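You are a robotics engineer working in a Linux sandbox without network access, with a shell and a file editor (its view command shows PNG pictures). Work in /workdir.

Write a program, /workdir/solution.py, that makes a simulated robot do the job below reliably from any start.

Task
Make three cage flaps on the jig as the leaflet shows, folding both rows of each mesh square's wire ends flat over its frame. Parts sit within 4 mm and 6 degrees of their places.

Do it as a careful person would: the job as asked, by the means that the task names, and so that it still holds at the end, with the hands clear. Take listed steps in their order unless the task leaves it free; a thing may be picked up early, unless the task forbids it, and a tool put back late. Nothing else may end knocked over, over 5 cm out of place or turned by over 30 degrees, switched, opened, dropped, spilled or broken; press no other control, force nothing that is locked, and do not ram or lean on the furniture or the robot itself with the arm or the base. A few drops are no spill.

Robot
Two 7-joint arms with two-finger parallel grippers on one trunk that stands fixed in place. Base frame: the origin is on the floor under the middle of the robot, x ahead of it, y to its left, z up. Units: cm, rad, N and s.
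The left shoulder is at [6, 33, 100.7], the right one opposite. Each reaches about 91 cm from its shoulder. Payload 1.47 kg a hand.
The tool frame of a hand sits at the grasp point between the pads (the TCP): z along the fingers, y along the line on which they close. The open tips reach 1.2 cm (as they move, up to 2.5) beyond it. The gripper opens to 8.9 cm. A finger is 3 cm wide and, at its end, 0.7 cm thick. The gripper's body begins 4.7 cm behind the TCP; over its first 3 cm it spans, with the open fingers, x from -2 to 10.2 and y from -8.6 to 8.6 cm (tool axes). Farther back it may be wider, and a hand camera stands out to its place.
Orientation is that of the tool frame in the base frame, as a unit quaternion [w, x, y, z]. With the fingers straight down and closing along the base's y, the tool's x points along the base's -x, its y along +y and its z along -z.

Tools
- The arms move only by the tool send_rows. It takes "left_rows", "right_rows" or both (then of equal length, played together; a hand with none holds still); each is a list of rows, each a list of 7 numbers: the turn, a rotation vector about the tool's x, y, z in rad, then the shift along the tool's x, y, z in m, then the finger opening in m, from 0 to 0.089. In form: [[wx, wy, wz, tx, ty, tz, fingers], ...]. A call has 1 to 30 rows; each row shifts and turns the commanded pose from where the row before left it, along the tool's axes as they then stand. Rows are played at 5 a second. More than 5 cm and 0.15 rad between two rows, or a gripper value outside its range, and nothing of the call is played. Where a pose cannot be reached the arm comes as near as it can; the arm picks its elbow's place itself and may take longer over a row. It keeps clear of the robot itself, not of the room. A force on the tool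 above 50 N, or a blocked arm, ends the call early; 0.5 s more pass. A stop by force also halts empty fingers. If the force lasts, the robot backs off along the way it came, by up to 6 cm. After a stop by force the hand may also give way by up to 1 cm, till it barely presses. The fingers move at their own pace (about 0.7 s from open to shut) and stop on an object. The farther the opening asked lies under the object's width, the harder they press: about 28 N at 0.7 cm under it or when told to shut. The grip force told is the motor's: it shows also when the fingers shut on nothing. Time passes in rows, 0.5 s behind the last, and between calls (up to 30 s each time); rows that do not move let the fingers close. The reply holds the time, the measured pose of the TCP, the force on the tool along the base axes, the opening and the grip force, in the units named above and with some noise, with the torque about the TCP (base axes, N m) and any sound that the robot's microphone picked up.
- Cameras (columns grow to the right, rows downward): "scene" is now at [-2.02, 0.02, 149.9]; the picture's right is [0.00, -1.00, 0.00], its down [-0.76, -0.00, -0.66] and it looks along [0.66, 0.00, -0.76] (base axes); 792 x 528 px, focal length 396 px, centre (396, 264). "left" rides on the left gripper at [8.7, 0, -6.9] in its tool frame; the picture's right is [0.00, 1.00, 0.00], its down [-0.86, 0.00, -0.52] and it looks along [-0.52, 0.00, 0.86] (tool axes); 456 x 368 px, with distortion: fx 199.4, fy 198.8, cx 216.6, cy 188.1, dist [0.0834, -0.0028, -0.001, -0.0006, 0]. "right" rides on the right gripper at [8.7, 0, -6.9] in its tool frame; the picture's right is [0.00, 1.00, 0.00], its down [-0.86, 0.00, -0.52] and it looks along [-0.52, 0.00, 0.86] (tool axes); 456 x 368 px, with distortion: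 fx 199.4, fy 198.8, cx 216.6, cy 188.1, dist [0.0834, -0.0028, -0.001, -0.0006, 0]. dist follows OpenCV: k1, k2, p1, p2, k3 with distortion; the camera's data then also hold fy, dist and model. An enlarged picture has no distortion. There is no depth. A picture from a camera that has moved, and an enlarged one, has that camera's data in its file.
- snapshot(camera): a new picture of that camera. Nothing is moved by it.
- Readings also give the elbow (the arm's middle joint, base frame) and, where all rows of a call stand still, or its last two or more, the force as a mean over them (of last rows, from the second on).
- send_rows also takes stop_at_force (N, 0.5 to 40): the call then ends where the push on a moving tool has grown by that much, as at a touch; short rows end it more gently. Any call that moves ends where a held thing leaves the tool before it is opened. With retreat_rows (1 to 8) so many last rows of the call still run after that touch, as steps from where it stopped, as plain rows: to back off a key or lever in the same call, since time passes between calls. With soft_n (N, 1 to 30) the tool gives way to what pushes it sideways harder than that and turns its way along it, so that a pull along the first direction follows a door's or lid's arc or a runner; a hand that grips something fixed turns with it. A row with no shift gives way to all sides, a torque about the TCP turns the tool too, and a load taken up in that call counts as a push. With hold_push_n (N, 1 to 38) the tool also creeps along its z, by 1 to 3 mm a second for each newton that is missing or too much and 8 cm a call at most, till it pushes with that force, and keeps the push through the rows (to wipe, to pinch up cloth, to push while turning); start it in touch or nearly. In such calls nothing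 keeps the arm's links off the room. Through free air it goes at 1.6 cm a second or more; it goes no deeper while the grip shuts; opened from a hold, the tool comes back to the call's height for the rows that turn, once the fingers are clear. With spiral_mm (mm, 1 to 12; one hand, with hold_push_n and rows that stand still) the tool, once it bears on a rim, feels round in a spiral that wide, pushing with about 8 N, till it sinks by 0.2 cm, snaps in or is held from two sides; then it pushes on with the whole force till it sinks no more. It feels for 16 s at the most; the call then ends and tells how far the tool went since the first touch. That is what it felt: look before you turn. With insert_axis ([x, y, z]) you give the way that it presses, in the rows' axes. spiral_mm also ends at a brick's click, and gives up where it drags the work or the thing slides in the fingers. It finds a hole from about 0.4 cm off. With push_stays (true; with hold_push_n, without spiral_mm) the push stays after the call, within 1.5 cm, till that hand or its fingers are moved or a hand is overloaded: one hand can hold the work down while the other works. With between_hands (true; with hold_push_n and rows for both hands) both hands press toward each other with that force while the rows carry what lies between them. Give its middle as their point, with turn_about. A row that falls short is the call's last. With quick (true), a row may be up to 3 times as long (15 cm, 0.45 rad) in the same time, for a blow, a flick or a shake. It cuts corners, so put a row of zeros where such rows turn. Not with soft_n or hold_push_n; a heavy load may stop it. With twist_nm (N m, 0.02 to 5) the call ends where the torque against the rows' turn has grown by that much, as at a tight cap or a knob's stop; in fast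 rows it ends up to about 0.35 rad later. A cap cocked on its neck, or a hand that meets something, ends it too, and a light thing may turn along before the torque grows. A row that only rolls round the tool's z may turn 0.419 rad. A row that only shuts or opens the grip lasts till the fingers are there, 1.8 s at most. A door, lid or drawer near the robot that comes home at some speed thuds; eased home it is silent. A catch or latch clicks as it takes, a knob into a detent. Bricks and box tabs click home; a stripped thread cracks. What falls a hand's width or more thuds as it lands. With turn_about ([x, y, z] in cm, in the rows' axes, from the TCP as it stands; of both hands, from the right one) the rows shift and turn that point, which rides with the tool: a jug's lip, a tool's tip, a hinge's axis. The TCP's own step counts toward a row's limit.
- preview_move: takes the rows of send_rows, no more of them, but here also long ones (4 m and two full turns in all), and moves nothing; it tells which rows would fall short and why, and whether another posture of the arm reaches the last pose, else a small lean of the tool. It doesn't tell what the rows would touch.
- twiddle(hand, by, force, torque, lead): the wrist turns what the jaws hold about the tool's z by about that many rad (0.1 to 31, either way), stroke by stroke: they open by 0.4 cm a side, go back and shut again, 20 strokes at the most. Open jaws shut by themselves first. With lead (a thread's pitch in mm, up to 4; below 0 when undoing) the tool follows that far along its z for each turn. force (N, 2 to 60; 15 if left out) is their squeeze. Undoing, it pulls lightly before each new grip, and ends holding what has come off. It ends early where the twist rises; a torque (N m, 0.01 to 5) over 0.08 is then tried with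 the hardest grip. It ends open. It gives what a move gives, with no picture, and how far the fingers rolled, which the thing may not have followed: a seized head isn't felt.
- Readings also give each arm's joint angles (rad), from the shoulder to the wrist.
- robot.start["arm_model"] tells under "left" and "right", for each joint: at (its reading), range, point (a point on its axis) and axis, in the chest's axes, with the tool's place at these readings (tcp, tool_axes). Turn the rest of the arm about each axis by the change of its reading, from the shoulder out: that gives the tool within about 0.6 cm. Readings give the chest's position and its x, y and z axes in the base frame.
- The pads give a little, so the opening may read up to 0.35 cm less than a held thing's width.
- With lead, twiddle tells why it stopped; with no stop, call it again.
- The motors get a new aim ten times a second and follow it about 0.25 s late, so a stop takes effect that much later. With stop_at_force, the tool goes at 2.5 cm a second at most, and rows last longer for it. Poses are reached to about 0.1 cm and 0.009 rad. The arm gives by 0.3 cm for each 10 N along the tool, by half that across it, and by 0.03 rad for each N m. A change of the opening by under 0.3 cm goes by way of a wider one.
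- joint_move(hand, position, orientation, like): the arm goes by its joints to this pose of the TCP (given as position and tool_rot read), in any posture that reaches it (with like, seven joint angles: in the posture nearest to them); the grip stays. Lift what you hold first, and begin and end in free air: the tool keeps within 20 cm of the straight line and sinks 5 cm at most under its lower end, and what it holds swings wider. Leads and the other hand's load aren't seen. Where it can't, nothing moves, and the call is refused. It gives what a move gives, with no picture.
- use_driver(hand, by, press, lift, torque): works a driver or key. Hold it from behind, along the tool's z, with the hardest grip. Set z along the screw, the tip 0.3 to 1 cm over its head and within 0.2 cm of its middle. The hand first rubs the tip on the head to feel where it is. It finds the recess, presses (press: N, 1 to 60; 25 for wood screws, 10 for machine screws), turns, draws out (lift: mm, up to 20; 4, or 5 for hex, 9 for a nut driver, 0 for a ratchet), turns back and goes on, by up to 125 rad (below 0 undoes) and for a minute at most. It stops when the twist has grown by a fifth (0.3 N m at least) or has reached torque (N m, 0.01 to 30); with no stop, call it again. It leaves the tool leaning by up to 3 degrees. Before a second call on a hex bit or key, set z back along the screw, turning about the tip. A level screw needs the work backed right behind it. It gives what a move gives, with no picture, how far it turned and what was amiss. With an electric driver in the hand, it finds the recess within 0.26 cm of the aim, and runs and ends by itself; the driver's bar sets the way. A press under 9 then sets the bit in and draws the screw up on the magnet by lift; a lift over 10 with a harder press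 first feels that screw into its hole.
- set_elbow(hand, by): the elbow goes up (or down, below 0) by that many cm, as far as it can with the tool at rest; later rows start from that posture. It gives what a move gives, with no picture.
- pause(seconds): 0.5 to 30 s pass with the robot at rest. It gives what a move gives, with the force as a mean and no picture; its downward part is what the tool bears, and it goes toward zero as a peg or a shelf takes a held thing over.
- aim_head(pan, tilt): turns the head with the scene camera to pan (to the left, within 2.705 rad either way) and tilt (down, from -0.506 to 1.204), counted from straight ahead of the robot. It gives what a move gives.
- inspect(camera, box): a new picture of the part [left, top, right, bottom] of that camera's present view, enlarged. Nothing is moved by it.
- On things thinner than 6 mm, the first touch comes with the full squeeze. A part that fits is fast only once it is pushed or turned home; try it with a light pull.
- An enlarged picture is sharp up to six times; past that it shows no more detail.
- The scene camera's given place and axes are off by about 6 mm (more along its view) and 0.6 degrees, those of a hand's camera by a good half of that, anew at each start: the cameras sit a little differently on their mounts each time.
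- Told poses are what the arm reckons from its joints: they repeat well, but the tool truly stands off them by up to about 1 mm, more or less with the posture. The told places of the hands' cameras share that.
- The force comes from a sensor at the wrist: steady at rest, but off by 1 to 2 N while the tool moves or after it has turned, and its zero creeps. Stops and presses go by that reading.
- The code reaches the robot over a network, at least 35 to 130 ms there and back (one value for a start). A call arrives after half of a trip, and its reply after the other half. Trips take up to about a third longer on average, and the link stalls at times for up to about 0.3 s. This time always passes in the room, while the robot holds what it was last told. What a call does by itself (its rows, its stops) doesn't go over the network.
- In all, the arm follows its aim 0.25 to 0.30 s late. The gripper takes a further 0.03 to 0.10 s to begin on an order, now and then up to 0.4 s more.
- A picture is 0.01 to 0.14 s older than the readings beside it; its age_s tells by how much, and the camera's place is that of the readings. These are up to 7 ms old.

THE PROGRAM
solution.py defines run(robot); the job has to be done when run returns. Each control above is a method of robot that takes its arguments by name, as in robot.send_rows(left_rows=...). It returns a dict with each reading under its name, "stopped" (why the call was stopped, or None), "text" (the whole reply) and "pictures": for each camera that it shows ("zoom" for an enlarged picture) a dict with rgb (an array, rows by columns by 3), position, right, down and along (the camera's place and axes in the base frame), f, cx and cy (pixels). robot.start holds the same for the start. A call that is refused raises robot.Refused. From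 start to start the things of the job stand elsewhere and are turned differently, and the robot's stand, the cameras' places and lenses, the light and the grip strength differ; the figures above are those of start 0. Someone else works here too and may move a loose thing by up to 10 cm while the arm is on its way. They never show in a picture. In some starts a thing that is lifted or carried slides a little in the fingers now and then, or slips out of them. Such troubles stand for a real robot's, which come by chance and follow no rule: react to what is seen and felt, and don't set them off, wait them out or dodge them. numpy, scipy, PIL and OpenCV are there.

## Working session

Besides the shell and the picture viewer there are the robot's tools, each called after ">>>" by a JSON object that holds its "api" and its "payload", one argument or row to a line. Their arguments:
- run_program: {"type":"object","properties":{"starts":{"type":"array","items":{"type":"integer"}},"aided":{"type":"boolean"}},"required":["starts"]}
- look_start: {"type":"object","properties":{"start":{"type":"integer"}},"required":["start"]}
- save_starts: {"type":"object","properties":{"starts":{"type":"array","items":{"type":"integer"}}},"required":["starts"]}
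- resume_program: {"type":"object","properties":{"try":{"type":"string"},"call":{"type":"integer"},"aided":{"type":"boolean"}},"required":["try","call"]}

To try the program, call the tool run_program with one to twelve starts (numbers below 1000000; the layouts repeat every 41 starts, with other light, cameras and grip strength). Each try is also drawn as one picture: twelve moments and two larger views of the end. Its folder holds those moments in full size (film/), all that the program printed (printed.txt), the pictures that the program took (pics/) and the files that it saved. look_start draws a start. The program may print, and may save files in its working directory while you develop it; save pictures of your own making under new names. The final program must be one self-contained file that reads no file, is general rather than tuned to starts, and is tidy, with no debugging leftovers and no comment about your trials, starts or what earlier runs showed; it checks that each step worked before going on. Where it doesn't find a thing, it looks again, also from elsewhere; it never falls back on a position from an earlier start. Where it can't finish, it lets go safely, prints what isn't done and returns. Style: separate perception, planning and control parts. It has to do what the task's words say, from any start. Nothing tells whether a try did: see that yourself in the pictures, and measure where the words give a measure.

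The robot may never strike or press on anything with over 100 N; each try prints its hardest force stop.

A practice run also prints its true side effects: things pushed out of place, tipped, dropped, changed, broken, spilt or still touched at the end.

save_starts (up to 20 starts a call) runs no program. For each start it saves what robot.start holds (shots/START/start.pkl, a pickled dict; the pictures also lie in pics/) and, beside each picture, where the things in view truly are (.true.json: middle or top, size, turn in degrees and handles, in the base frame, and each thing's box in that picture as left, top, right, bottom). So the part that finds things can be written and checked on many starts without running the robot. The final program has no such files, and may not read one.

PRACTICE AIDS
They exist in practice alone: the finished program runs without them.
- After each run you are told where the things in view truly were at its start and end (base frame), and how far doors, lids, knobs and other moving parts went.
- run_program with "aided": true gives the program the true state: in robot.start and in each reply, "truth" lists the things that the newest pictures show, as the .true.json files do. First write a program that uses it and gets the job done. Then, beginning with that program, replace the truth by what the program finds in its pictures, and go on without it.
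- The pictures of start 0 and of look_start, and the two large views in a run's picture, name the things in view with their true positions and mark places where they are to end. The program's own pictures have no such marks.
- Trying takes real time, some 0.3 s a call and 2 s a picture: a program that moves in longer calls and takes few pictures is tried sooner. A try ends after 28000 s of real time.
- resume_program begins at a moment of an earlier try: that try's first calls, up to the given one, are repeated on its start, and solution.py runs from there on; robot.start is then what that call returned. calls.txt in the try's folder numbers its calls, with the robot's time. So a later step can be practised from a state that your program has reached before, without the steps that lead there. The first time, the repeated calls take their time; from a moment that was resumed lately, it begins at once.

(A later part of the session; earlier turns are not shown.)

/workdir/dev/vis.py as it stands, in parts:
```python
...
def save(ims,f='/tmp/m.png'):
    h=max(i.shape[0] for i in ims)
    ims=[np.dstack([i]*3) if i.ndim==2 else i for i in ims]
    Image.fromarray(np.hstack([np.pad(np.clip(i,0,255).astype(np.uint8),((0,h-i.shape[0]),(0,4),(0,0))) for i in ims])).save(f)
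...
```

```bash
cd /workdir && sed -n 1000,1464p solution.py
```

```text
                self.rise(arm)
                arm.swing(rest)

    def bring(self, hand, goal):
        """Brings an empty hand to a pose in free air, by way of the travel level."""
        arm = self.arms[hand]
        self.park(*(other for other in self.arms.values() if other is not arm))
        distance, angle = apart(arm.aim, goal)
        if distance > 3 or angle > 10:
            level = self.rise(arm)
            arm.swing(within_reach(hand, self.at_least(goal, level)))
        if apart(arm.aim, goal)[0] > 0.01:
            arm.move(goal)
        return arm

    # ---- finding things --------------------------------------------------------------

    def find_bench(self):
        """The head camera and the bench as it sees it; the head turns if the jig is not in view."""
        self.park(*self.arms.values())
        for pan in (None, 0.0, -0.7, 0.7, -1.3, 1.3):
            if pan is not None:
                self.robot.aim_head(pan=pan, tilt=0.85)
            head = Camera(self.robot, "scene")
            guess = guess_bench(View(head.picture()))
            if guess is not None:
                view = View(head.picture(apply(guess, 1.25 * PLATE)))
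                match = fit(view, jig_drawing, guess, 1.2, (4, 4, 4, 0, 0, 4), 0.18)
                if match.found > 130:
                    return head, match.place
        raise GiveUp("the jig was not found")

    def set_up(self):
        """Finds the bench, and measures it closely with each hand that can work on it."""
        self.bench = self.find_bench()[1]
        seen = []
        for drawn in STATIONS[1:]:
            station = Station(self.bench @ drawn)
            self.measure(station, 6.0, 1.6)
            seen.append(station.place)
            self.bench = station.place @ inv(drawn)
        across = (seen[0] - seen[1])[:3, 3]
        self.bench = pose(*(seen[0] + seen[1])[:3, 3] / 2,
                          np.degrees(np.arctan2(-across[0], across[1]))) @ inv(STATIONS[0])
        self.stations = [Station(self.bench @ drawn) for drawn in STATIONS]

    def ready(self, hand):
        """Calibrates a hand's camera over the light board, once."""
        arm = self.arms[hand]
        spots = [self.bench @ hand_pose(x, y, 11, 0, 25) for x in (-4, 0, -7) for y in (29, -29)]
        for spot in sorted(spots, key=lambda spot: strain(hand, spot) > 1):
            if arm.mount_error is not None:
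                return
            self.bring(hand, within_reach(hand, spot)).calibrate()
        raise GiveUp(f"the {hand} camera does not show its fingers")

    def watch(self, arm, station, doubt=0.15):
        """Looks at a station from where the hand is, and corrects its pose and that of its mesh.
        Shut fingers may hide them; their last measured poses then stand."""
        view = arm.look(apply(station.place, corners((-8 - doubt, 6.5 + doubt), (-5 - doubt, 5 + doubt), (0, 2))))
        block = fit_station(view, pose(*station.place[:3, 3], yaw_of(station.place)), doubt)
        if block is not None:
            station.place = block.place
        elif arm.opening > 3:
            raise Mishap("the jig's block does not show")
        if "mesh" in station.parts and arm.opening > 3:
            grid = fit(view, grid_drawing, station.place, 0.5)
            self.confirm(station, "mesh", grid if grid.share > 0.6 else None)
        return view

    def confirm(self, station, kind, match):
        """Takes a new sighting of a seated part; if it no longer sits there, it and its frame count as loose."""
        part = station.parts[kind]
        if match is not None:
            part.place = match.place
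        if match is None or not is_seated(part, station, LAID):
            self.loose += [station.parts.pop(name) for name in (kind, "frame") if name in station.parts]
            station.folded = False
            raise Mishap(f"a {kind} has come off its place")

    def measure(self, station, height=4.2, doubt=0.15):
        """Looks at a station with an open, empty hand over it."""
        self.ready(station.hand)
        over = station.place @ self.aside() @ hand_pose(0.5, 0, height)
        arm = self.bring(station.hand, within_reach(station.hand, over))
        if arm.asked < WIDE_OPEN:
            arm.grip(WIDE_OPEN)
        return self.watch(arm, station, doubt)

    def is_new(self, kind, place, but=None):
        return all(apart(place, part.place)[0] > 2 for part in self.parts() if part.kind == kind and part is not but)

    def wanted(self):
        """The kinds of which fewer parts are known than the job needs."""
        return [kind for kind in SEATS if sum(part.kind == kind for part in self.parts()) < len(STATIONS)]

    def note(self, kind, place):
        """Adds a sighted part to the known ones, unless it is one of them."""
        if self.is_new(kind, place):
            self.loose.append(Part(kind, place))

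    def survey(self):
        """Finds the parts on the board and on the racks with the head camera."""
        head, seen_bench = self.find_bench()
        for x, y in AREAS:
            wanted = self.wanted()
            if wanted:
                view = View(head.picture(apply(seen_bench, corners((x - 22, x + 22), (y - 21, y + 21), [0]))))
            for kind in wanted:
                plane = seen_bench @ pose(x, y, 0 if kind == "mesh" else RACK_LEVEL + FRAME_WIRE)
                for match in find_parts(view, kind, [plane], 28, 5, (3, 3, 0, 0, 0, 20)):
                    self.note(kind, self.bench @ inv(seen_bench) @ match.place)

    def sweep(self, kinds, target, hand):
        """Searches around a point with a hand camera for parts that may lie at any height or slant."""
        self.ready(hand)
        centre = pose(*target[:2], self.bench[2, 3] + 1.5, yaw_of(self.bench))
        place = viewpoint(hand, centre[:3, 3], self.terrain())
        if place is None:
            return []
        arm = self.bring(hand, place)
        arm.grip(WIDE_OPEN)
        view = arm.look(apply(centre, corners((-15, 15), (-15, 15), [0])))
        slants = [pose()] + [pose(yaw=a) @ pose(pitch=22) @ pose(yaw=-a) for a in range(0, 360, 60)]
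        planes = [raised(centre, z) @ slant for z in (-2, 0, 2) for slant in slants]
        return [(kind, match.place) for kind in kinds for match in find_parts(view, kind, planes, 15, 6)
                if match.found >= 70]

    def seek(self):
        """Looks everywhere for the parts whose places are not known."""
        self.survey()
        for x, y in itertools.product((-3, 13), (27, -27, 9, -9, 45, -42)):
            if self.wanted():
                target = apply(self.bench, [x, y, 0])
                for kind, place in self.sweep(self.wanted(), target, nearest_hand(target)):
                    self.note(kind, place)

    def find_again(self, part, hand):
        """Looks for a part near its last place, and forgets it if it is not there."""
        places = [place for _, place in self.sweep([part.kind], part.place[:3, 3], hand)
                  if self.is_new(part.kind, place, part)]
        if places:
            part.place = min(places, key=lambda place: apart(place, part.place)[0])
            self.book(part)
        else:
            self.loose.remove(part)

    def book(self, part):
        """Counts a loose part as laid if it sits on a station. Says if it does."""
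        for station in self.stations:
            if part.kind not in station.parts and is_seated(part, station, LAID):
                self.loose.remove(part)
                station.parts[part.kind] = part
                return True
        return False

    def spot(self, arm, part, view=None):
        """Corrects the pose of a part that should be near its known place. Says if it is."""
        view = view or arm.look(surroundings(part))
        fit_part = fit_mesh if part.kind == "mesh" else fit_frame
        hidden = view.shows(part.wires()).mean() < 0.5
        match = fit_part(view, part.place, NEAR, 18) if hidden else fit_part(view, part.place)
        if match is None:
            planes = [raised(part.place, z) for z in (-2, -1, 0, 1)]
            match = next(iter(find_parts(view, part.kind, planes, 4, 2)), None)
        if match is None or not self.is_new(part.kind, match.place, part):
            return False
        ways = [match.place @ inv(SEATS[part.kind][0]) @ seat for seat in SEATS[part.kind]]
        part.place = min(ways, key=lambda place: apart(place, part.place)[1])
        return True

    def spot_frames(self, view, but):
        """Corrects the poses of the loose frames of which a view shows a piece, and forgets any that has gone."""
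        for part in self.loose:
            if part.kind == "frame" and part is not but:
                match = fit(view, frame_drawing, part.place, 0.8, (0.3, 0.3, 0.05, 0.3, 0.3, 0.7))
                if match.share > 0.6:
                    part.place = match.place
                elif match.seen > 15 and match.share < 0.25:
                    self.loose.remove(part)
                    raise Mishap("a frame is no longer where it was")

    # ---- laying parts ----------------------------------------------------------------

    def next_transfer(self, kind):
        """The next part to lay; but first, a frame that lies where a mesh belongs goes back on a rack."""
        free = [station for station in self.stations if kind not in station.parts]
        strays = [part for part in self.loose if part.kind != kind == "mesh" and lies_on(part, free)]
        racks = [Station(self.bench @ slot, is_rack=True) for slot in RACK_SLOTS]
        racks = [rack for rack in racks if not any(lies_on(part, [rack]) for part in self.loose
                                                   if part.kind == "frame" and part not in strays)]
        for parts, places in ((strays, racks), ([part for part in self.loose if part.kind == kind], free)):
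            plan = choose_transfer([plan_transfers(part, places, self.terrain(part)) for part in parts], places)
            if plan is not None:
                return plan
        return None

    def find_transfer(self, kind):
        """Plans the next transfer. If there is none, it looks at the parts again from close by."""
        for _ in range(3):
            if self.wanted():
                self.seek()
            plan = self.next_transfer(kind)
            if plan is not None:
                return plan
            for part in list(self.loose):
                self.find_again(part, nearest_hand(part.place[:3, 3]))
        raise GiveUp(f"no {kind} is within reach")

    def lay_next(self, kind):
        plan = self.find_transfer(kind)
        self.ready(plan.hand)
        arm, part = self.arms[plan.hand], plan.part
        try:
            plan = self.line_up(arm, plan)
            self.transfer(arm, plan)
        except (Mishap, self.robot.Refused):
            self.let_go(arm)
            part.setbacks += 1
            if part.setbacks % 2 == 0:      # something else may have moved, too
                self.loose = [part]
            self.find_again(part, arm.hand)
            raise

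    def line_up(self, arm, plan):
        """Comes down over the part in stages, looking and planning anew at each."""
        part = plan.part
        part.failed.append(plan.grasp)
        self.bring(arm.hand, within_reach(arm.hand, self.at_least(raised(part.place @ plan.grasp.taken, 5), 8.5)))
        part.failed.pop()
        if arm.asked < WIDE_OPEN:
            arm.grip(WIDE_OPEN)
        for _ in range(4):
            view = arm.look(surroundings(part))
            if not self.spot(arm, part, view):
                raise Mishap(f"the {part.kind} is no longer where it was")
            self.spot_frames(view, part)
            goal = raised(part.place @ plan.grasp.taken, 2)
            distance, angle = apart(arm.tool, goal)
            if distance < 0.4 and angle < 3:
                return plan
            plan = plan_transfers(part, [plan.station], self.terrain(part), [arm.hand]).get(plan.station)
            if plan is None:
                raise Mishap(f"this hand cannot take the {part.kind} where it lies")
            goal = raised(part.place @ plan.grasp.taken, 2)
            if norm((goal - arm.aim)[:2, 3]) > 1.5 or apart(goal, arm.aim)[1] > 12:
                self.bring(arm.hand, within_reach(arm.hand, self.at_least(goal, 8.5)))
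            arm.asked = plan.grasp.gape
            arm.settle(goal)
        raise Mishap(f"the hand does not come to rest over the {part.kind}")

    def transfer(self, arm, plan):
        plan.askew = is_seated(plan.part, plan.station, NEARLY_LAID)
        self.pick(arm, plan)
        if not plan.askew:
            self.lift(arm, plan)
            self.take_across(arm, plan)
        if plan.station.is_rack:
            self.put_away(arm, plan)
        else:
            self.lay(arm, plan)

    def pick(self, arm, plan):
        part, grasp = plan.part, plan.grasp
        goal = part.place @ grasp.taken
        part.failed.append(grasp)
        if arm.move(goal, 0.3, touch=4):
            if apart(arm.tool, goal)[0] > 0.2 + grasp.depth / 4:
                raise Mishap(f"the fingers met something beside the {part.kind}")
            if part.kind == "frame":        # keeps the tips down on what the wire lies on
                arm.move(raised(arm.tool, -0.15))
        arm.grip(grasp.squeeze)
        if not arm.holds(grasp.width):
            raise Mishap(f"the fingers missed the {part.kind}")
        part.failed.pop()
        plan.in_hand = inv(grasp.held)
        part.place = arm.tool @ plan.in_hand

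    def carry(self, arm, plan, goal, pace=2.0, touch=None):
        """Moves a held part to a pose, keeping track of where it was last."""
        arm.trail.append(arm.aim)
        try:
            return arm.move(within_reach(arm.hand, goal @ inv(plan.in_hand)), pace, touch)
        finally:
            plan.part.place = arm.tool @ plan.in_hand

    def check_hold(self, arm, plan, view=None):
        """Feels and sees that the part is still held, and how it now sits in the fingers."""
        if not (arm.holds(plan.grasp.width) and self.spot(arm, plan.part, None if plan.grasp.is_pinch else view)):
            raise Mishap(f"the {plan.part.kind} is not in the hand")
        plan.in_hand = inv(arm.tool) @ plan.part.place

    def lift(self, arm, plan):
        """Slides the held part clear of what hangs over it, and raises it for carrying."""
        part = plan.part
        low = raised(part.place, SLIDE_LEVEL)
        clear = shifted(low, plan.way_out)
        for goal in ([low, clear] if plan.way_out.any() else []) + [raised(clear, 1.3)]:
            if self.carry(arm, plan, goal, 0.5, touch=6):
                raise Mishap(f"the {part.kind} is caught on something")
        level = self.bench[2, 3] + CARRY_LEVEL
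        self.carry(arm, plan, raised(part.place, max(0.5, level - part.wires()[:, 2].min())))
        self.check_hold(arm, plan)

    def take_across(self, arm, plan):
        """Carries a part to over its place; a frame goes round in front of the leaflet, for its long tail."""
        goal = self.at_least(plan.station.place @ plan.seat, CARRY_LEVEL)
        for end in (plan.part.place, goal):
            beyond = (inv(self.bench) @ end)[0, 3]
            if plan.part.kind == "frame" and beyond > 2:
                self.carry(arm, plan, shifted(end, -beyond * self.bench[:3, 0]))
        self.carry(arm, plan, goal)

    def put_away(self, arm, plan):
        self.carry(arm, plan, raised(plan.station.place @ plan.seat, 0.1), 0.3, touch=2.5)
        arm.release(plan.grasp.width)
        self.find_again(plan.part, arm.hand)

    def lay(self, arm, plan):
        hover = 0 if plan.askew else HOVER[plan.part.kind]
        lowest = self.align(arm, plan, hover)
        if lowest < hover - 0.15:
            self.carry(arm, plan, raised(seat_for(plan), lowest), 0.15, touch=2.5)
        arm.release(plan.grasp.width)
        view = self.measure(plan.station) if plan.grasp.is_pinch else self.watch(arm, plan.station)
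        if not (self.spot(arm, plan.part, view) and self.book(plan.part)):
            raise Mishap(f"the {plan.part.kind} did not drop into its place")

    def align(self, arm, plan, hover):
        """Steers a held part to `hover` over its seat by sight. Gives the least height over the
        seat that it can be lowered to before the fingers meet something."""
        part = plan.part
        terrain = self.terrain(part, 0.2)
        for attempt in range(7):
            self.check_hold(arm, plan, self.watch(arm, plan.station))
            seat = seat_for(plan)
            lowest = max(0.05, -terrain.room(seat @ inv(plan.in_hand), plan.grasp.width))
            goal = raised(seat, max(lowest, hover))
            misses = apply(part.place, ROW_ENDS) - apply(goal, ROW_ENDS)
            if norm(misses @ seat[:3, :3] * [0.6, 1, 0.35], axis=1).max() < PLAY[part.kind] + 0.015 * attempt:
                break
            arm.aim = arm.tool
            if attempt:
                self.carry(arm, plan, raised(goal, 0.3))
            self.carry(arm, plan, goal, 0.6)
        return lowest

    def let_go(self, arm):
        """Puts back whatever the hand still holds, and lifts the hand clear."""
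        trail, arm.trail = arm.trail, []
        if trail and arm.feels_something():
            for place in trail[:0:-1]:
                arm.move(place, 2.0)
            arm.move(raised(trail[0], 0.1), 0.3, touch=3)
        if arm.feels_something():
            arm.grip(min(WIDE_OPEN, arm.opening + 0.6))
        self.rise(arm)

    # ---- folding ---------------------------------------------------------------------

    def check(self, station):
        """Looks that both parts still sit on a station, and gives the angles of the two rows."""
        view = self.measure(station)
        self.confirm(station, "frame", fit_frame(view, raised(station.place, FRAME_SEAT)))
        angles = row_angles(view, station.parts["mesh"].place)
        if None in angles:
            raise Mishap("a row of wire ends does not show")
        return angles

    def fold(self, station):
        arm = self.arms[station.hand]
        for attempt in range(7):
            angles = self.check(station)
            if min(angles) >= FLAT - (3 if attempt > 3 else 0):
                station.folded = True
                return
            if min(angles) < 28:
                bend_rows(arm, station.place, min(angles), (0.25, 0.17, 0.1, 0.33)[attempt % 4])
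                continue
            mesh = pose(*station.parts["mesh"].place[:2, 3], station.place[2, 3], yaw_of(station.place))
            for side, angle in zip(SIDES, angles):
                if angle < FLAT:
                    press_row(arm, mesh, side, angle, 0.5 + 0.12 * attempt)
        raise Mishap("a row of wire ends does not lie flat")

    # ---- the whole -------------------------------------------------------------------

    def step(self):
        """Does the next thing in the leaflet's order. Says if there was one."""
        if not self.stations:
            self.set_up()
        for kind in SEATS:
            if any(kind not in station.parts for station in self.stations):
                self.lay_next(kind)
                return True
        order = sorted(self.stations, key=lambda station: station.place[1, 3])
        for station in order:
            if not station.folded:
                self.fold(station)
                return True
        for station in order[-2::-1]:       # a last look at the flaps that were finished earlier
            station.folded = min(self.check(station)) >= FLAT - 3
        return not all(station.folded for station in order)

    def work(self):
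        for self.mishaps in range(MOST_MISHAPS):
            try:
                while self.step():
                    pass
                return
            except (Mishap, self.robot.Refused) as trouble:
                print("Trying again:", trouble)
        raise GiveUp("too many steps failed")

    def withdraw(self):
        for arm in self.arms.values():
            try:
                self.let_go(arm)
                self.park(arm)
            except (Mishap, self.robot.Refused) as trouble:
                print(f"The {arm.hand} hand did not get back to its rest:", trouble)

    def report(self):
        for name, station in itertools.zip_longest(("middle", "left", "right"), self.stations):
            undone = [f"{kind} not laid" for kind in SEATS if station is None or kind not in station.parts]
            if station is None or not station.folded:
                undone.append("rows not folded")
            print(f"The {name} flap:", ", ".join(undone) or "done")


def surroundings(part):
    return apply(part.place, 1.3 * EXTENT[part.kind])


def seat_for(plan):
    """Where the part is to be laid. A frame is let in midway between the rows of its mesh, and
    a little far, since it creeps back as it drops and as the rows are pressed."""
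    place = plan.station.place
    if plan.part.kind == "frame" and not plan.askew:
        mesh = inv(place) @ plan.station.parts["mesh"].place
        place = place @ pose(0.07, mesh[1, 3], 0, wrap(2 * yaw_of(mesh)) / 2)
    return place @ plan.seat


def is_seated(part, station, limit):
    """Whether the part lies flat on the station, with its origin and its middle in their places.
    A frame must also have both legs between the rows of the mesh under it."""
    points = np.array([(0, 0, 0), FRAME_MIDDLE if part.kind == "frame" else (0, 0, 0)])
    if part.kind == "frame":
        mesh = station.parts.get("mesh")
        if mesh is None or abs(apply(inv(mesh.place) @ part.place, ROW_ENDS)[:, 1]).max() > ROW_Y + 0.3:
            return False
    return any(norm((apply(off, points) - points)[:, :2], axis=1).max() < limit
               and abs(off[2, 3]) < 0.2 and tilt_of(off) < 2.5 and abs(yaw_of(off)) < 5
               for off in (inv(station.place @ seat) @ part.place for seat in SEATS[part.kind]))


def run(robot):
    job = Job(robot)
    try:
        job.work()
    except GiveUp as reason:
        print("Not finished:", reason)
    job.withdraw()
    job.report()
```

```bash
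cd /workdir && python3 - <<'E'
import glob
from PIL import Image, ImageDraw
runs=sorted(glob.glob('runs/03[78]_start*'))
for part,(a,b) in enumerate([(0,5),(5,9),(9,13)]):
    rs=runs[a:b]
    W,H=456,368
    M=Image.new('RGB',(W*3,H*len(rs)))
    for i,r in enumerate(rs):
        z=sorted(glob.glob(r+'/pics/*_zoom.png'))[-3:]
        for j,p in enumerate(z):
            im=Image.open(p).convert('RGB').resize((W,H))
            ImageDraw.Draw(im).text((5,5),r[5:]+' '+p[-12:],fill=(255,255,0))
            M.paste(im,(j*W,i*H))
    M.save(f'/tmp/fin{part}.png')
E
for s in 36 37; do echo == $s; head -150 runs/038_start$s/calls.txt | awk '{printf "%s:%s:%s ", $1,$2,substr($4,1,5)}'; echo; done
```

```text
== 36
1:1.1:pause 2:1.2:snaps 3:2.4:pause 4:2.5:snaps 5:6.0:joint 6:9.6:joint 7:9.7:snaps 8:9.8:inspe 9:10.6:inspe 10:13.3:joint 11:14.8:send_ 12:15.9:pause 13:16.0:inspe 14:18.1:joint 15:19.2:send_ 16:20.7:send_ 17:21.8:pause 18:21.9:inspe 19:23.6:send_ 20:25.9:joint 21:28.6:joint 22:29.5:send_ 23:30.8:send_ 24:31.9:pause 25:32.0:inspe 26:34.1:joint 27:35.2:send_ 28:36.7:send_ 29:37.8:pause 30:37.9:inspe 31:39.2:send_ 32:41.5:joint 33:41.6:snaps 34:41.7:inspe 35:42.4:inspe 36:42.6:inspe 37:43.9:inspe 38:48.7:joint 39:49.8:send_ 40:50.9:pause 41:51.0:inspe 42:52.7:send_ 43:53.8:pause 44:53.9:inspe 45:56.1:send_ 46:57.4:send_ 47:58.6:send_ 48:60.1:send_ 49:61.2:pause 50:61.4:inspe 51:63.7:send_ 52:65.0:send_ 53:66.2:joint 54:67.5:send_ 55:68.6:pause 56:68.7:inspe 57:72.2:joint 58:73.3:send_ 59:74.5:pause 60:74.6:inspe 61:76.1:send_ 62:77.2:pause 63:77.3:inspe 64:79.5:send_ 65:80.7:send_ 66:82.0:send_ 67:83.5:send_ 68:84.6:pause 69:84.8:inspe 70:88.1:send_ 71:89.2:pause 72:89.3:inspe 73:90.7:send_ 74:91.8:pause 75:91.9:inspe 76:94.3:send_ 77:95.6:send_ 78:97.0:send_ 79:98.3:send_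 80:99.5:pause 81:99.6:inspe 82:101.5:send_ 83:104.5:joint 84:105.6:send_ 85:106.8:pause 86:106.9:inspe 87:108.5:send_ 88:109.7:pause 89:109.8:inspe 90:111.9:send_ 91:113.2:send_ 92:114.7:send_ 93:116.2:send_ 94:117.3:pause 95:117.4:inspe 96:121.0:send_ 97:122.1:pause 98:122.2:inspe 99:123.6:send_ 100:124.7:pause 101:124.8:inspe 102:127.2:send_ 103:128.4:send_ 104:129.9:send_ 105:131.2:send_ 106:132.3:pause 107:132.4:inspe 108:134.0:send_ 109:136.3:joint 110:138.3:joint 111:139.3:send_ 112:140.5:pause 113:140.6:inspe 114:142.3:send_ 115:143.4:pause 116:143.5:inspe 117:145.6:send_ 118:146.9:send_ 119:148.4:send_ 120:149.9:send_ 121:151.0:pause 122:151.1:inspe 123:153.9:send_ 124:155.0:pause 125:155.1:inspe 126:156.5:send_ 127:157.6:pause 128:157.7:inspe 129:160.1:send_ 130:161.3:send_ 131:162.8:send_ 132:164.1:send_ 133:165.2:pause 134:165.3:inspe 135:167.8:send_ 136:169.1:joint 137:170.2:send_ 138:171.3:pause 139:171.4:inspe 140:172.9:send_ 141:174.0:pause 142:174.2:inspe 143:176.3:send_ 144:177.6:send_ 145:178.8:send_ 146:179.9:send_ 147:181.0:pause 148:181.2:inspe 149:182.9:send_ 150:187.6:send_ 
== 37
1:1.1:pause 2:1.2:snaps 3:2.3:pause 4:2.3:snaps 5:5.6:joint 6:9.2:joint 7:9.2:snaps 8:9.4:inspe 9:10.1:inspe 10:12.7:joint 11:14.1:send_ 12:15.2:pause 13:15.4:inspe 14:17.2:joint 15:18.3:send_ 16:19.7:send_ 17:20.8:pause 18:20.9:inspe 19:21.9:send_ 20:24.1:joint 21:26.7:joint 22:27.5:send_ 23:28.9:send_ 24:30.0:pause 25:30.1:inspe 26:32.1:joint 27:33.1:send_ 28:34.5:send_ 29:35.6:pause 30:35.7:inspe 31:36.7:send_ 32:39.1:joint 33:39.1:snaps 34:39.2:inspe 35:40.0:inspe 36:40.1:inspe 37:41.4:inspe 38:46.0:joint 39:47.0:send_ 40:48.1:pause 41:48.2:inspe 42:50.1:send_ 43:51.2:pause 44:51.3:inspe 45:53.4:send_ 46:54.6:send_ 47:55.4:send_ 48:57.0:send_ 49:58.2:send_ 50:59.7:send_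 51:60.8:pause 52:60.8:inspe 53:65.7:send_ 54:66.8:pause 55:66.9:inspe 56:68.2:send_ 57:69.3:pause 58:69.4:inspe 59:71.7:send_ 60:72.9:send_ 61:74.3:send_ 62:75.5:send_ 63:76.6:pause 64:76.7:inspe 65:78.7:send_ 66:79.9:joint 67:81.0:send_ 68:82.0:pause 69:82.1:inspe 70:83.5:send_ 71:84.6:pause 72:84.7:inspe 73:86.8:send_ 74:88.0:send_ 75:89.2:send_ 76:90.7:send_ 77:91.7:pause 78:91.8:inspe 79:94.7:send_ 80:95.7:send_ 81:97.5:joint 82:99.1:send_ 83:100.2:pause 84:100.3:inspe 85:103.2:joint 86:104.2:send_ 87:105.3:pause 88:105.4:inspe 89:106.8:send_ 90:107.9:pause 91:108.0:inspe 92:110.0:send_ 93:111.5:send_ 94:112.7:send_ 95:113.9:send_ 96:115.0:pause 97:115.1:inspe 98:117.0:send_ 99:118.0:pause 100:118.1:inspe 101:119.2:pause 102:119.3:inspe 103:120.6:send_ 104:121.7:pause 105:121.8:inspe 106:122.9:pause 107:123.0:inspe 108:125.3:send_ 109:126.4:send_ 110:127.8:send_ 111:129.4:send_ 112:130.5:send_ 113:131.6:pause 114:131.7:inspe 115:133.4:send_ 116:135.6:joint 117:137.7:joint 118:138.8:send_ 119:139.8:pause 120:139.9:inspe 121:141.9:send_ 122:143.0:pause 123:143.1:inspe 124:145.2:send_ 125:146.4:send_ 126:147.2:send_ 127:148.1:send_ 128:149.3:send_ 129:150.7:send_ 130:151.8:pause 131:151.9:inspe 132:154.4:send_ 133:155.5:pause 134:155.6:inspe 135:157.1:send_ 136:158.1:pause 137:158.2:inspe 138:160.5:send_ 139:161.8:send_ 140:163.2:send_ 141:164.4:send_ 142:165.5:pause 143:165.5:inspe 144:167.9:send_ 145:169.8:joint 146:171.6:send_ 147:172.7:pause 148:172.8:inspe 149:174.2:send_ 150:175.3:pause 
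```

View /tmp/fin0.png

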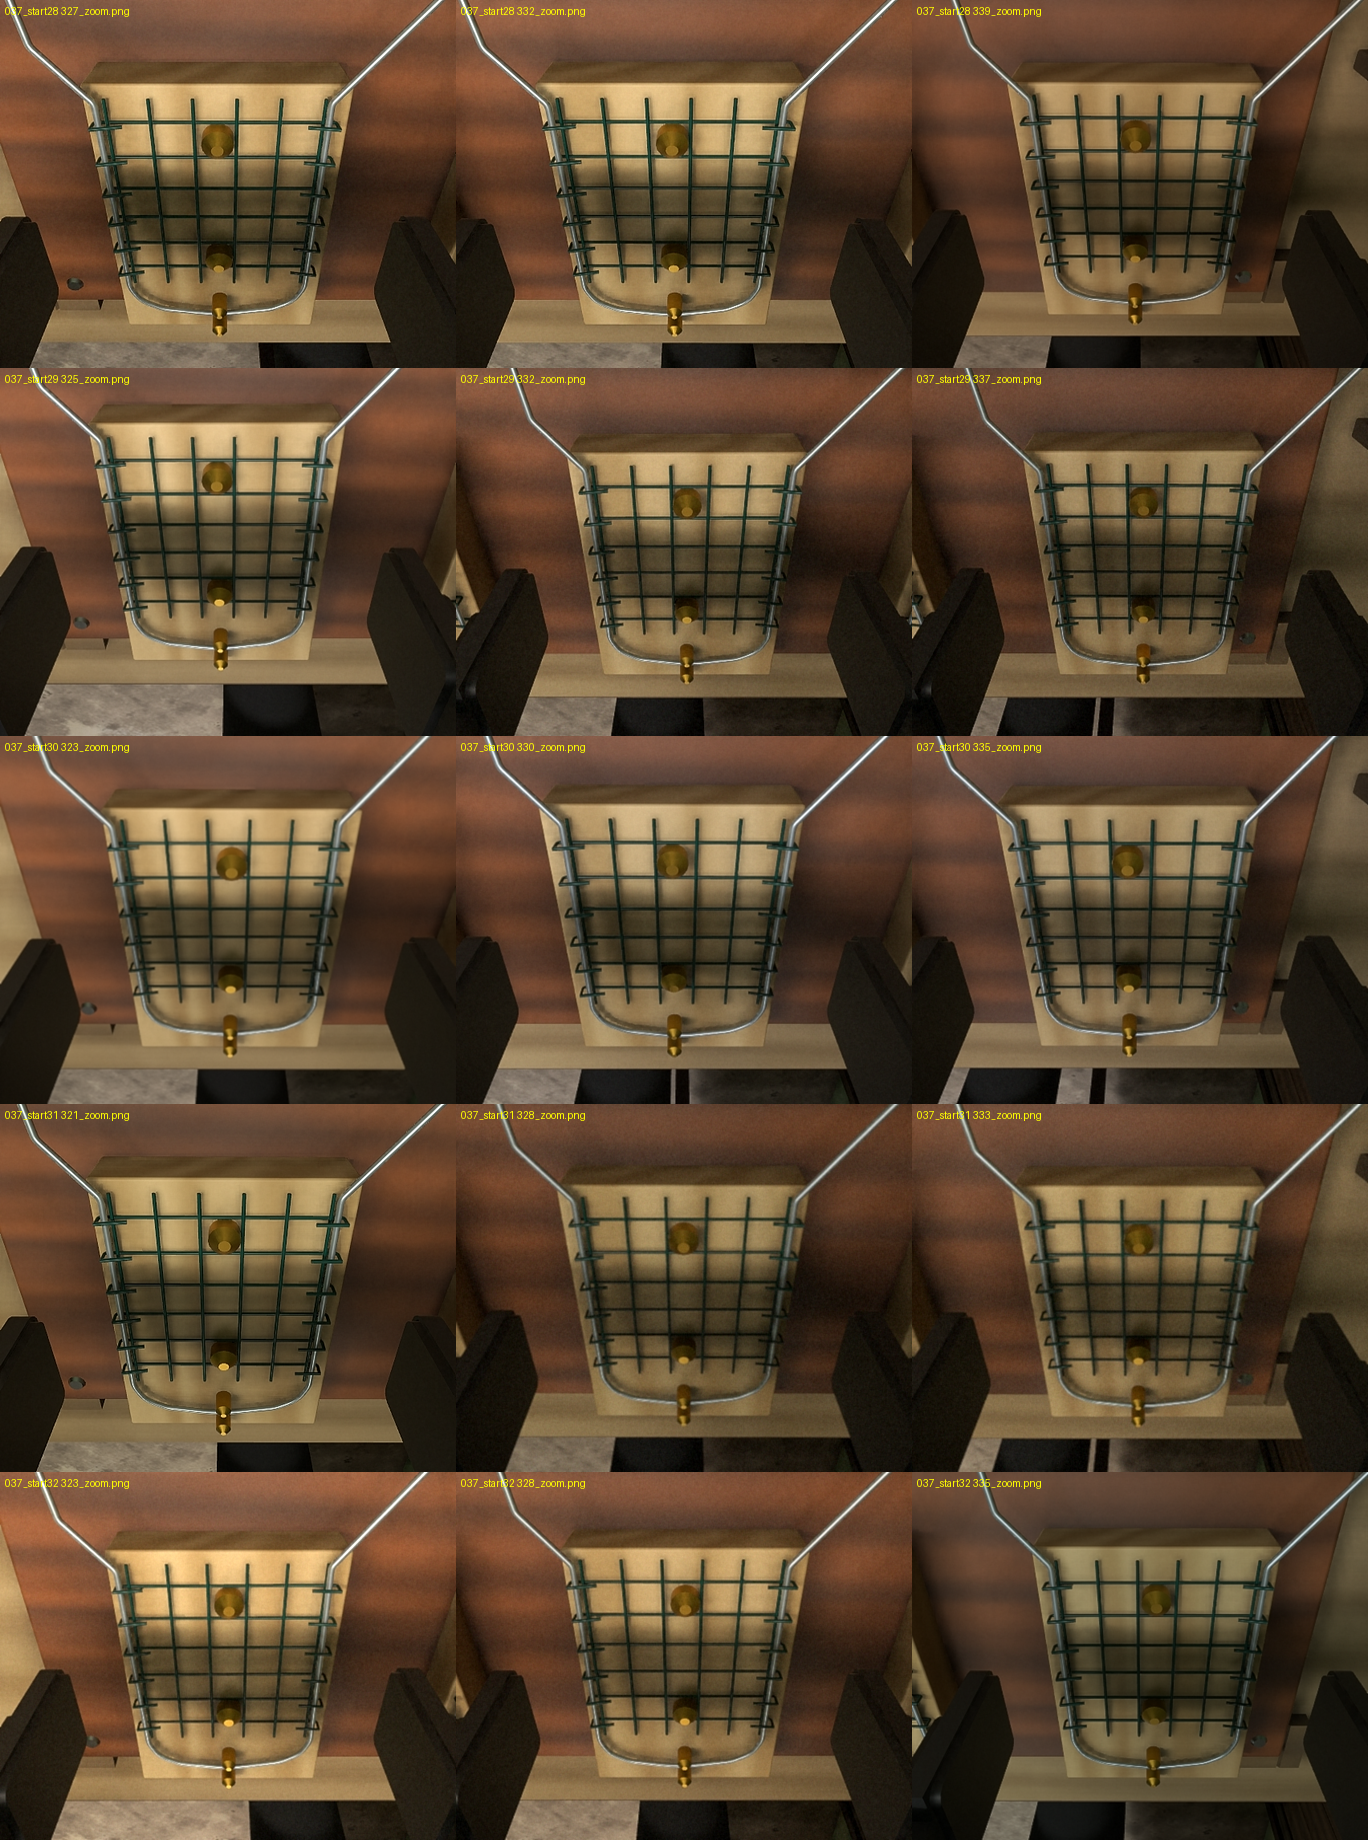

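View /tmp/fin1.png

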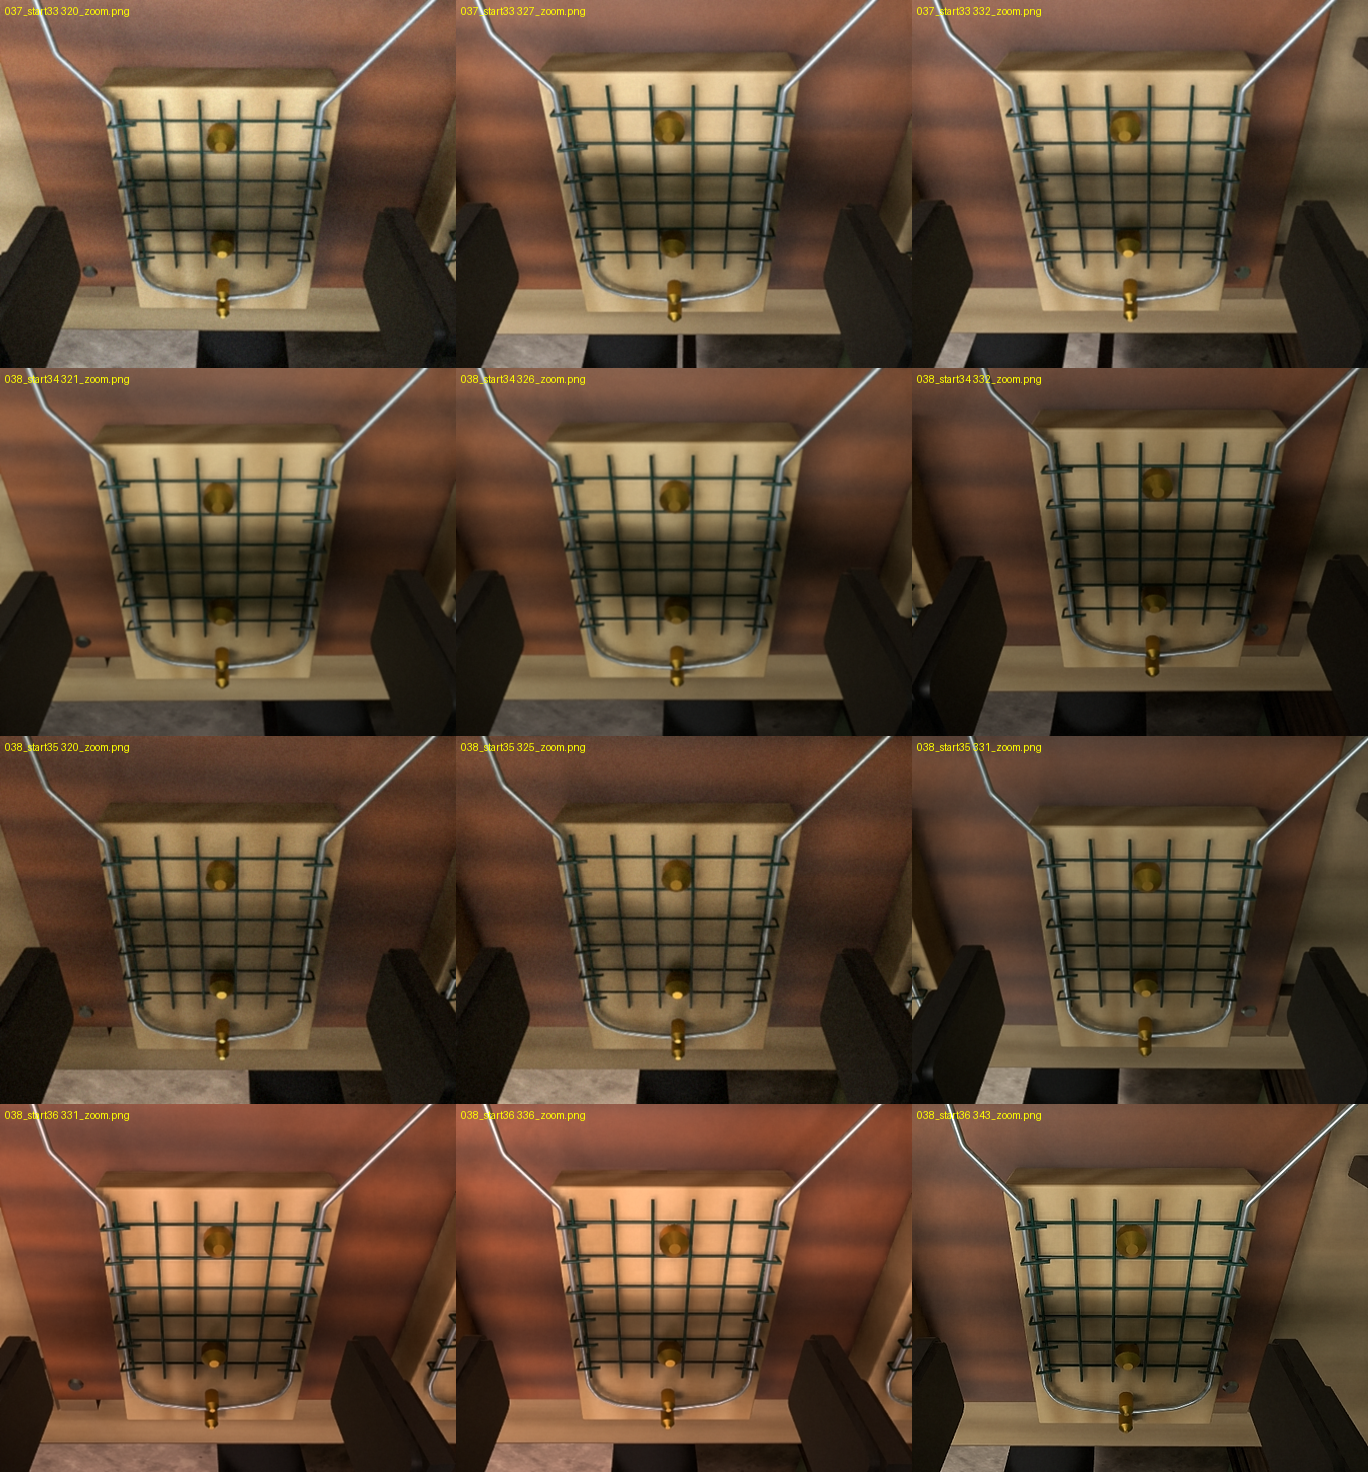

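View /tmp/fin2.png

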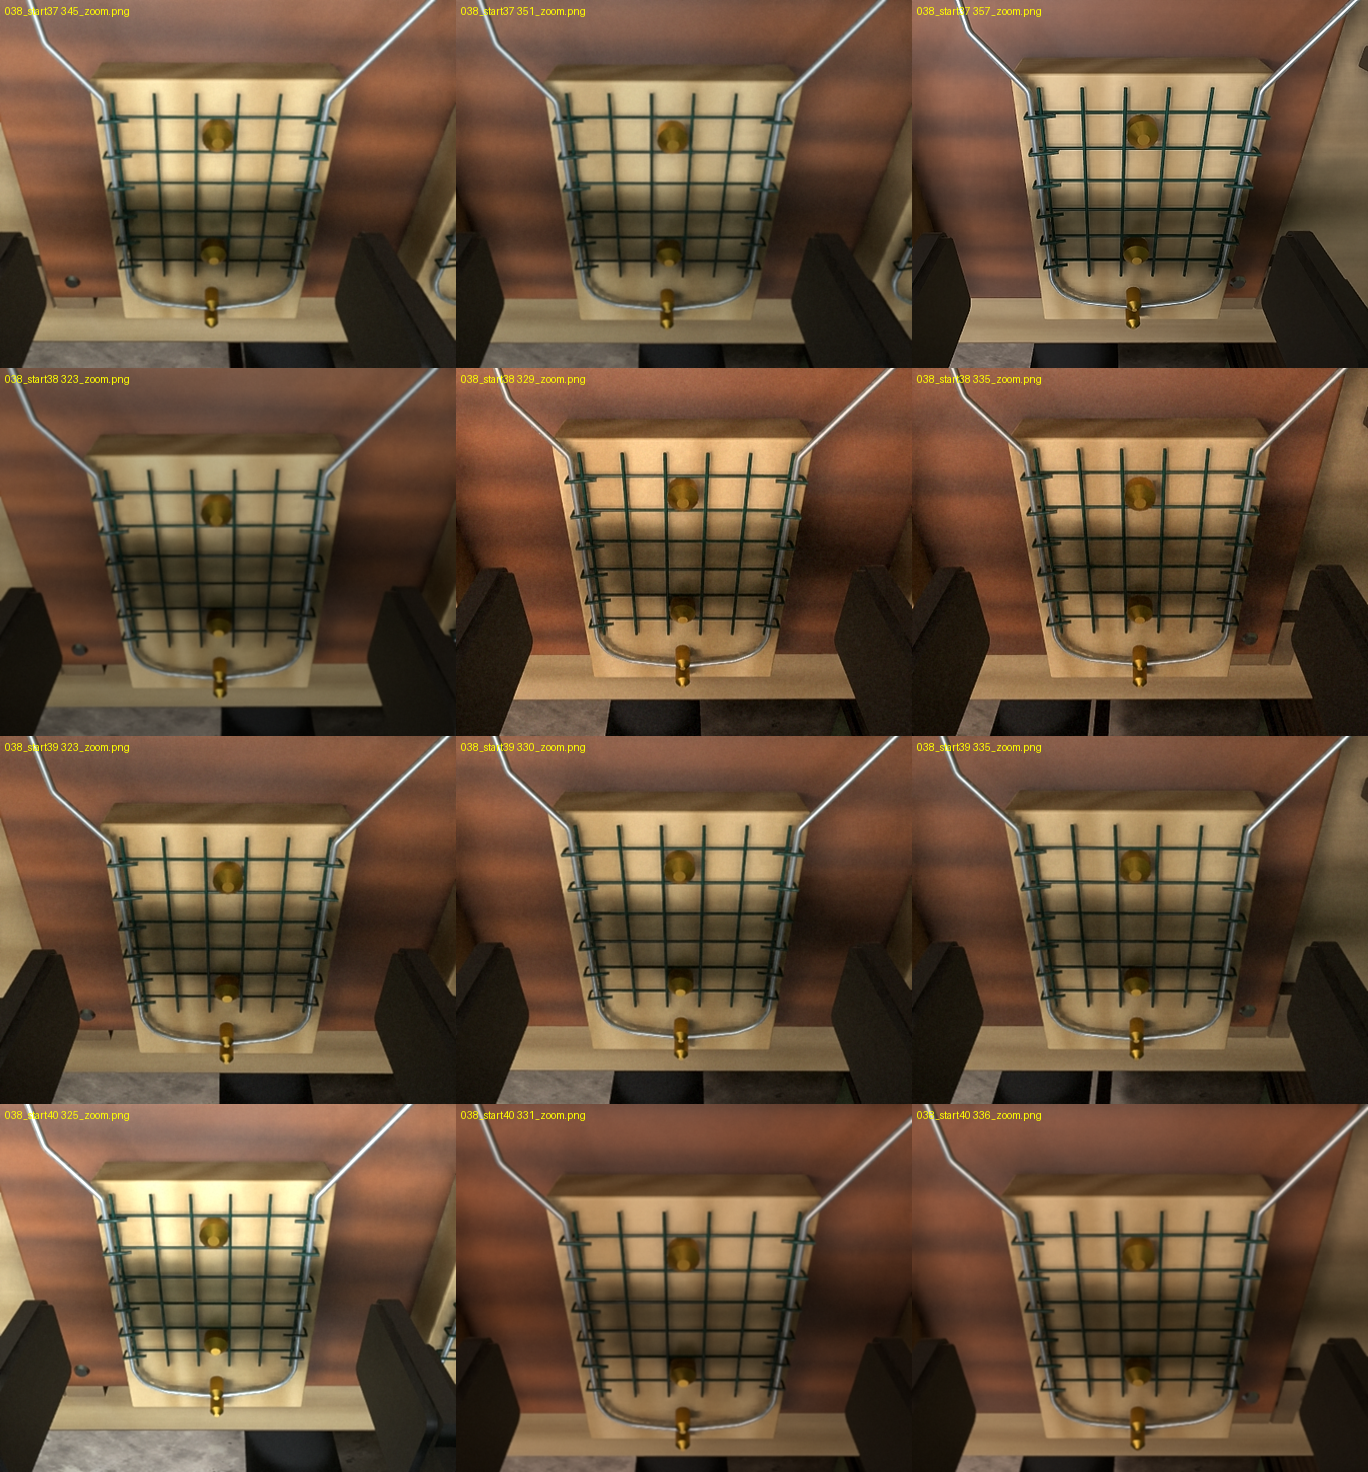

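```bash
cd /workdir && python3 - <<'E'
import glob
from PIL import Image, ImageDraw
W,H=456,368
M=Image.new('RGB',(W*3,H*2))
for i,(r,calls) in enumerate([('runs/038_start36',(44,50,56)),('runs/038_start37',(72,78,84))]):
    ins=[int(l.split()[0]) for l in open(r+'/calls.txt') if 'inspect' in l]
    z=sorted(glob.glob(r+'/pics/*_zoom.png'))
    print(len(ins),len(z))
    for j,c in enumerate(calls):
        p=z[ins.index(c)]
        im=Image.open(p).convert('RGB').resize((W,H))
        ImageDraw.Draw(im).text((5,5),r[5:]+' call %d '%c+p[-12:],fill=(255,255,0))
        M.paste(im,(j*W,i*H))
M.save('/tmp/drops.png')
E
```

```text
61 61
64 64
```

View /tmp/drops.png

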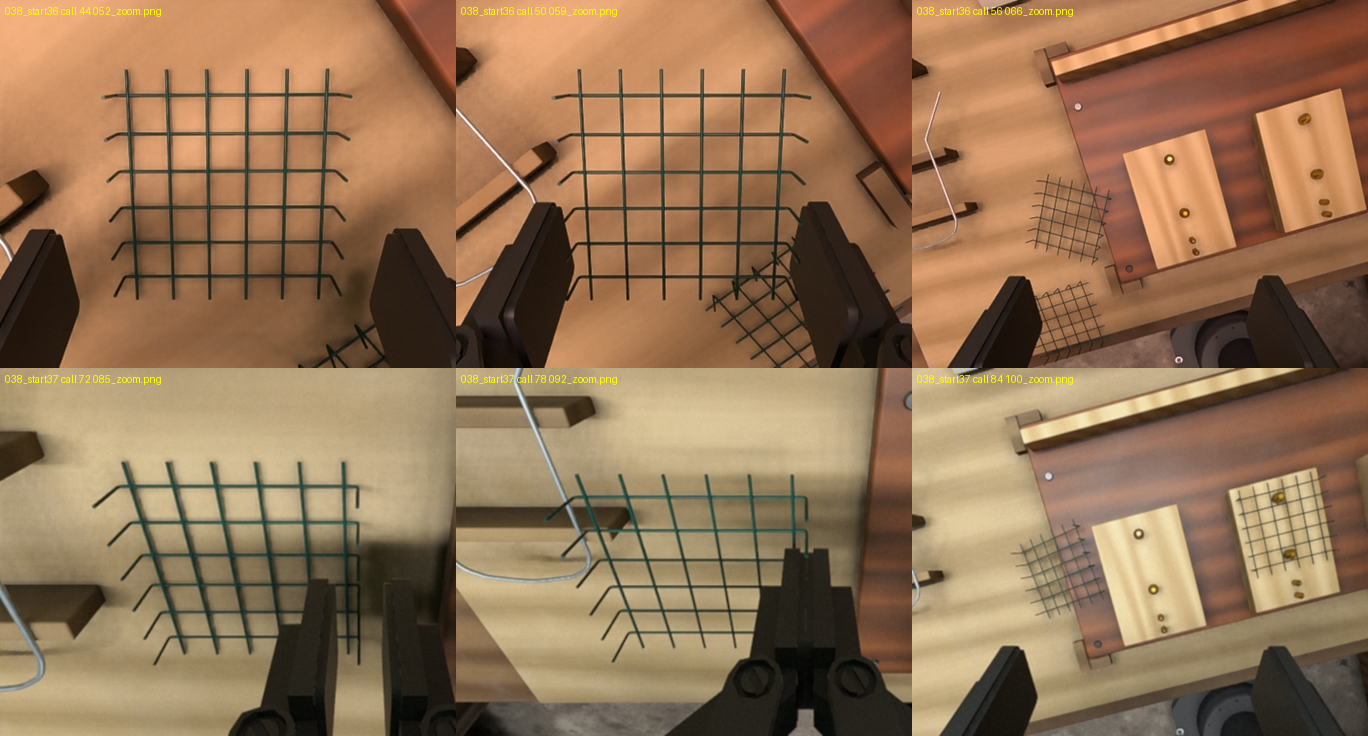

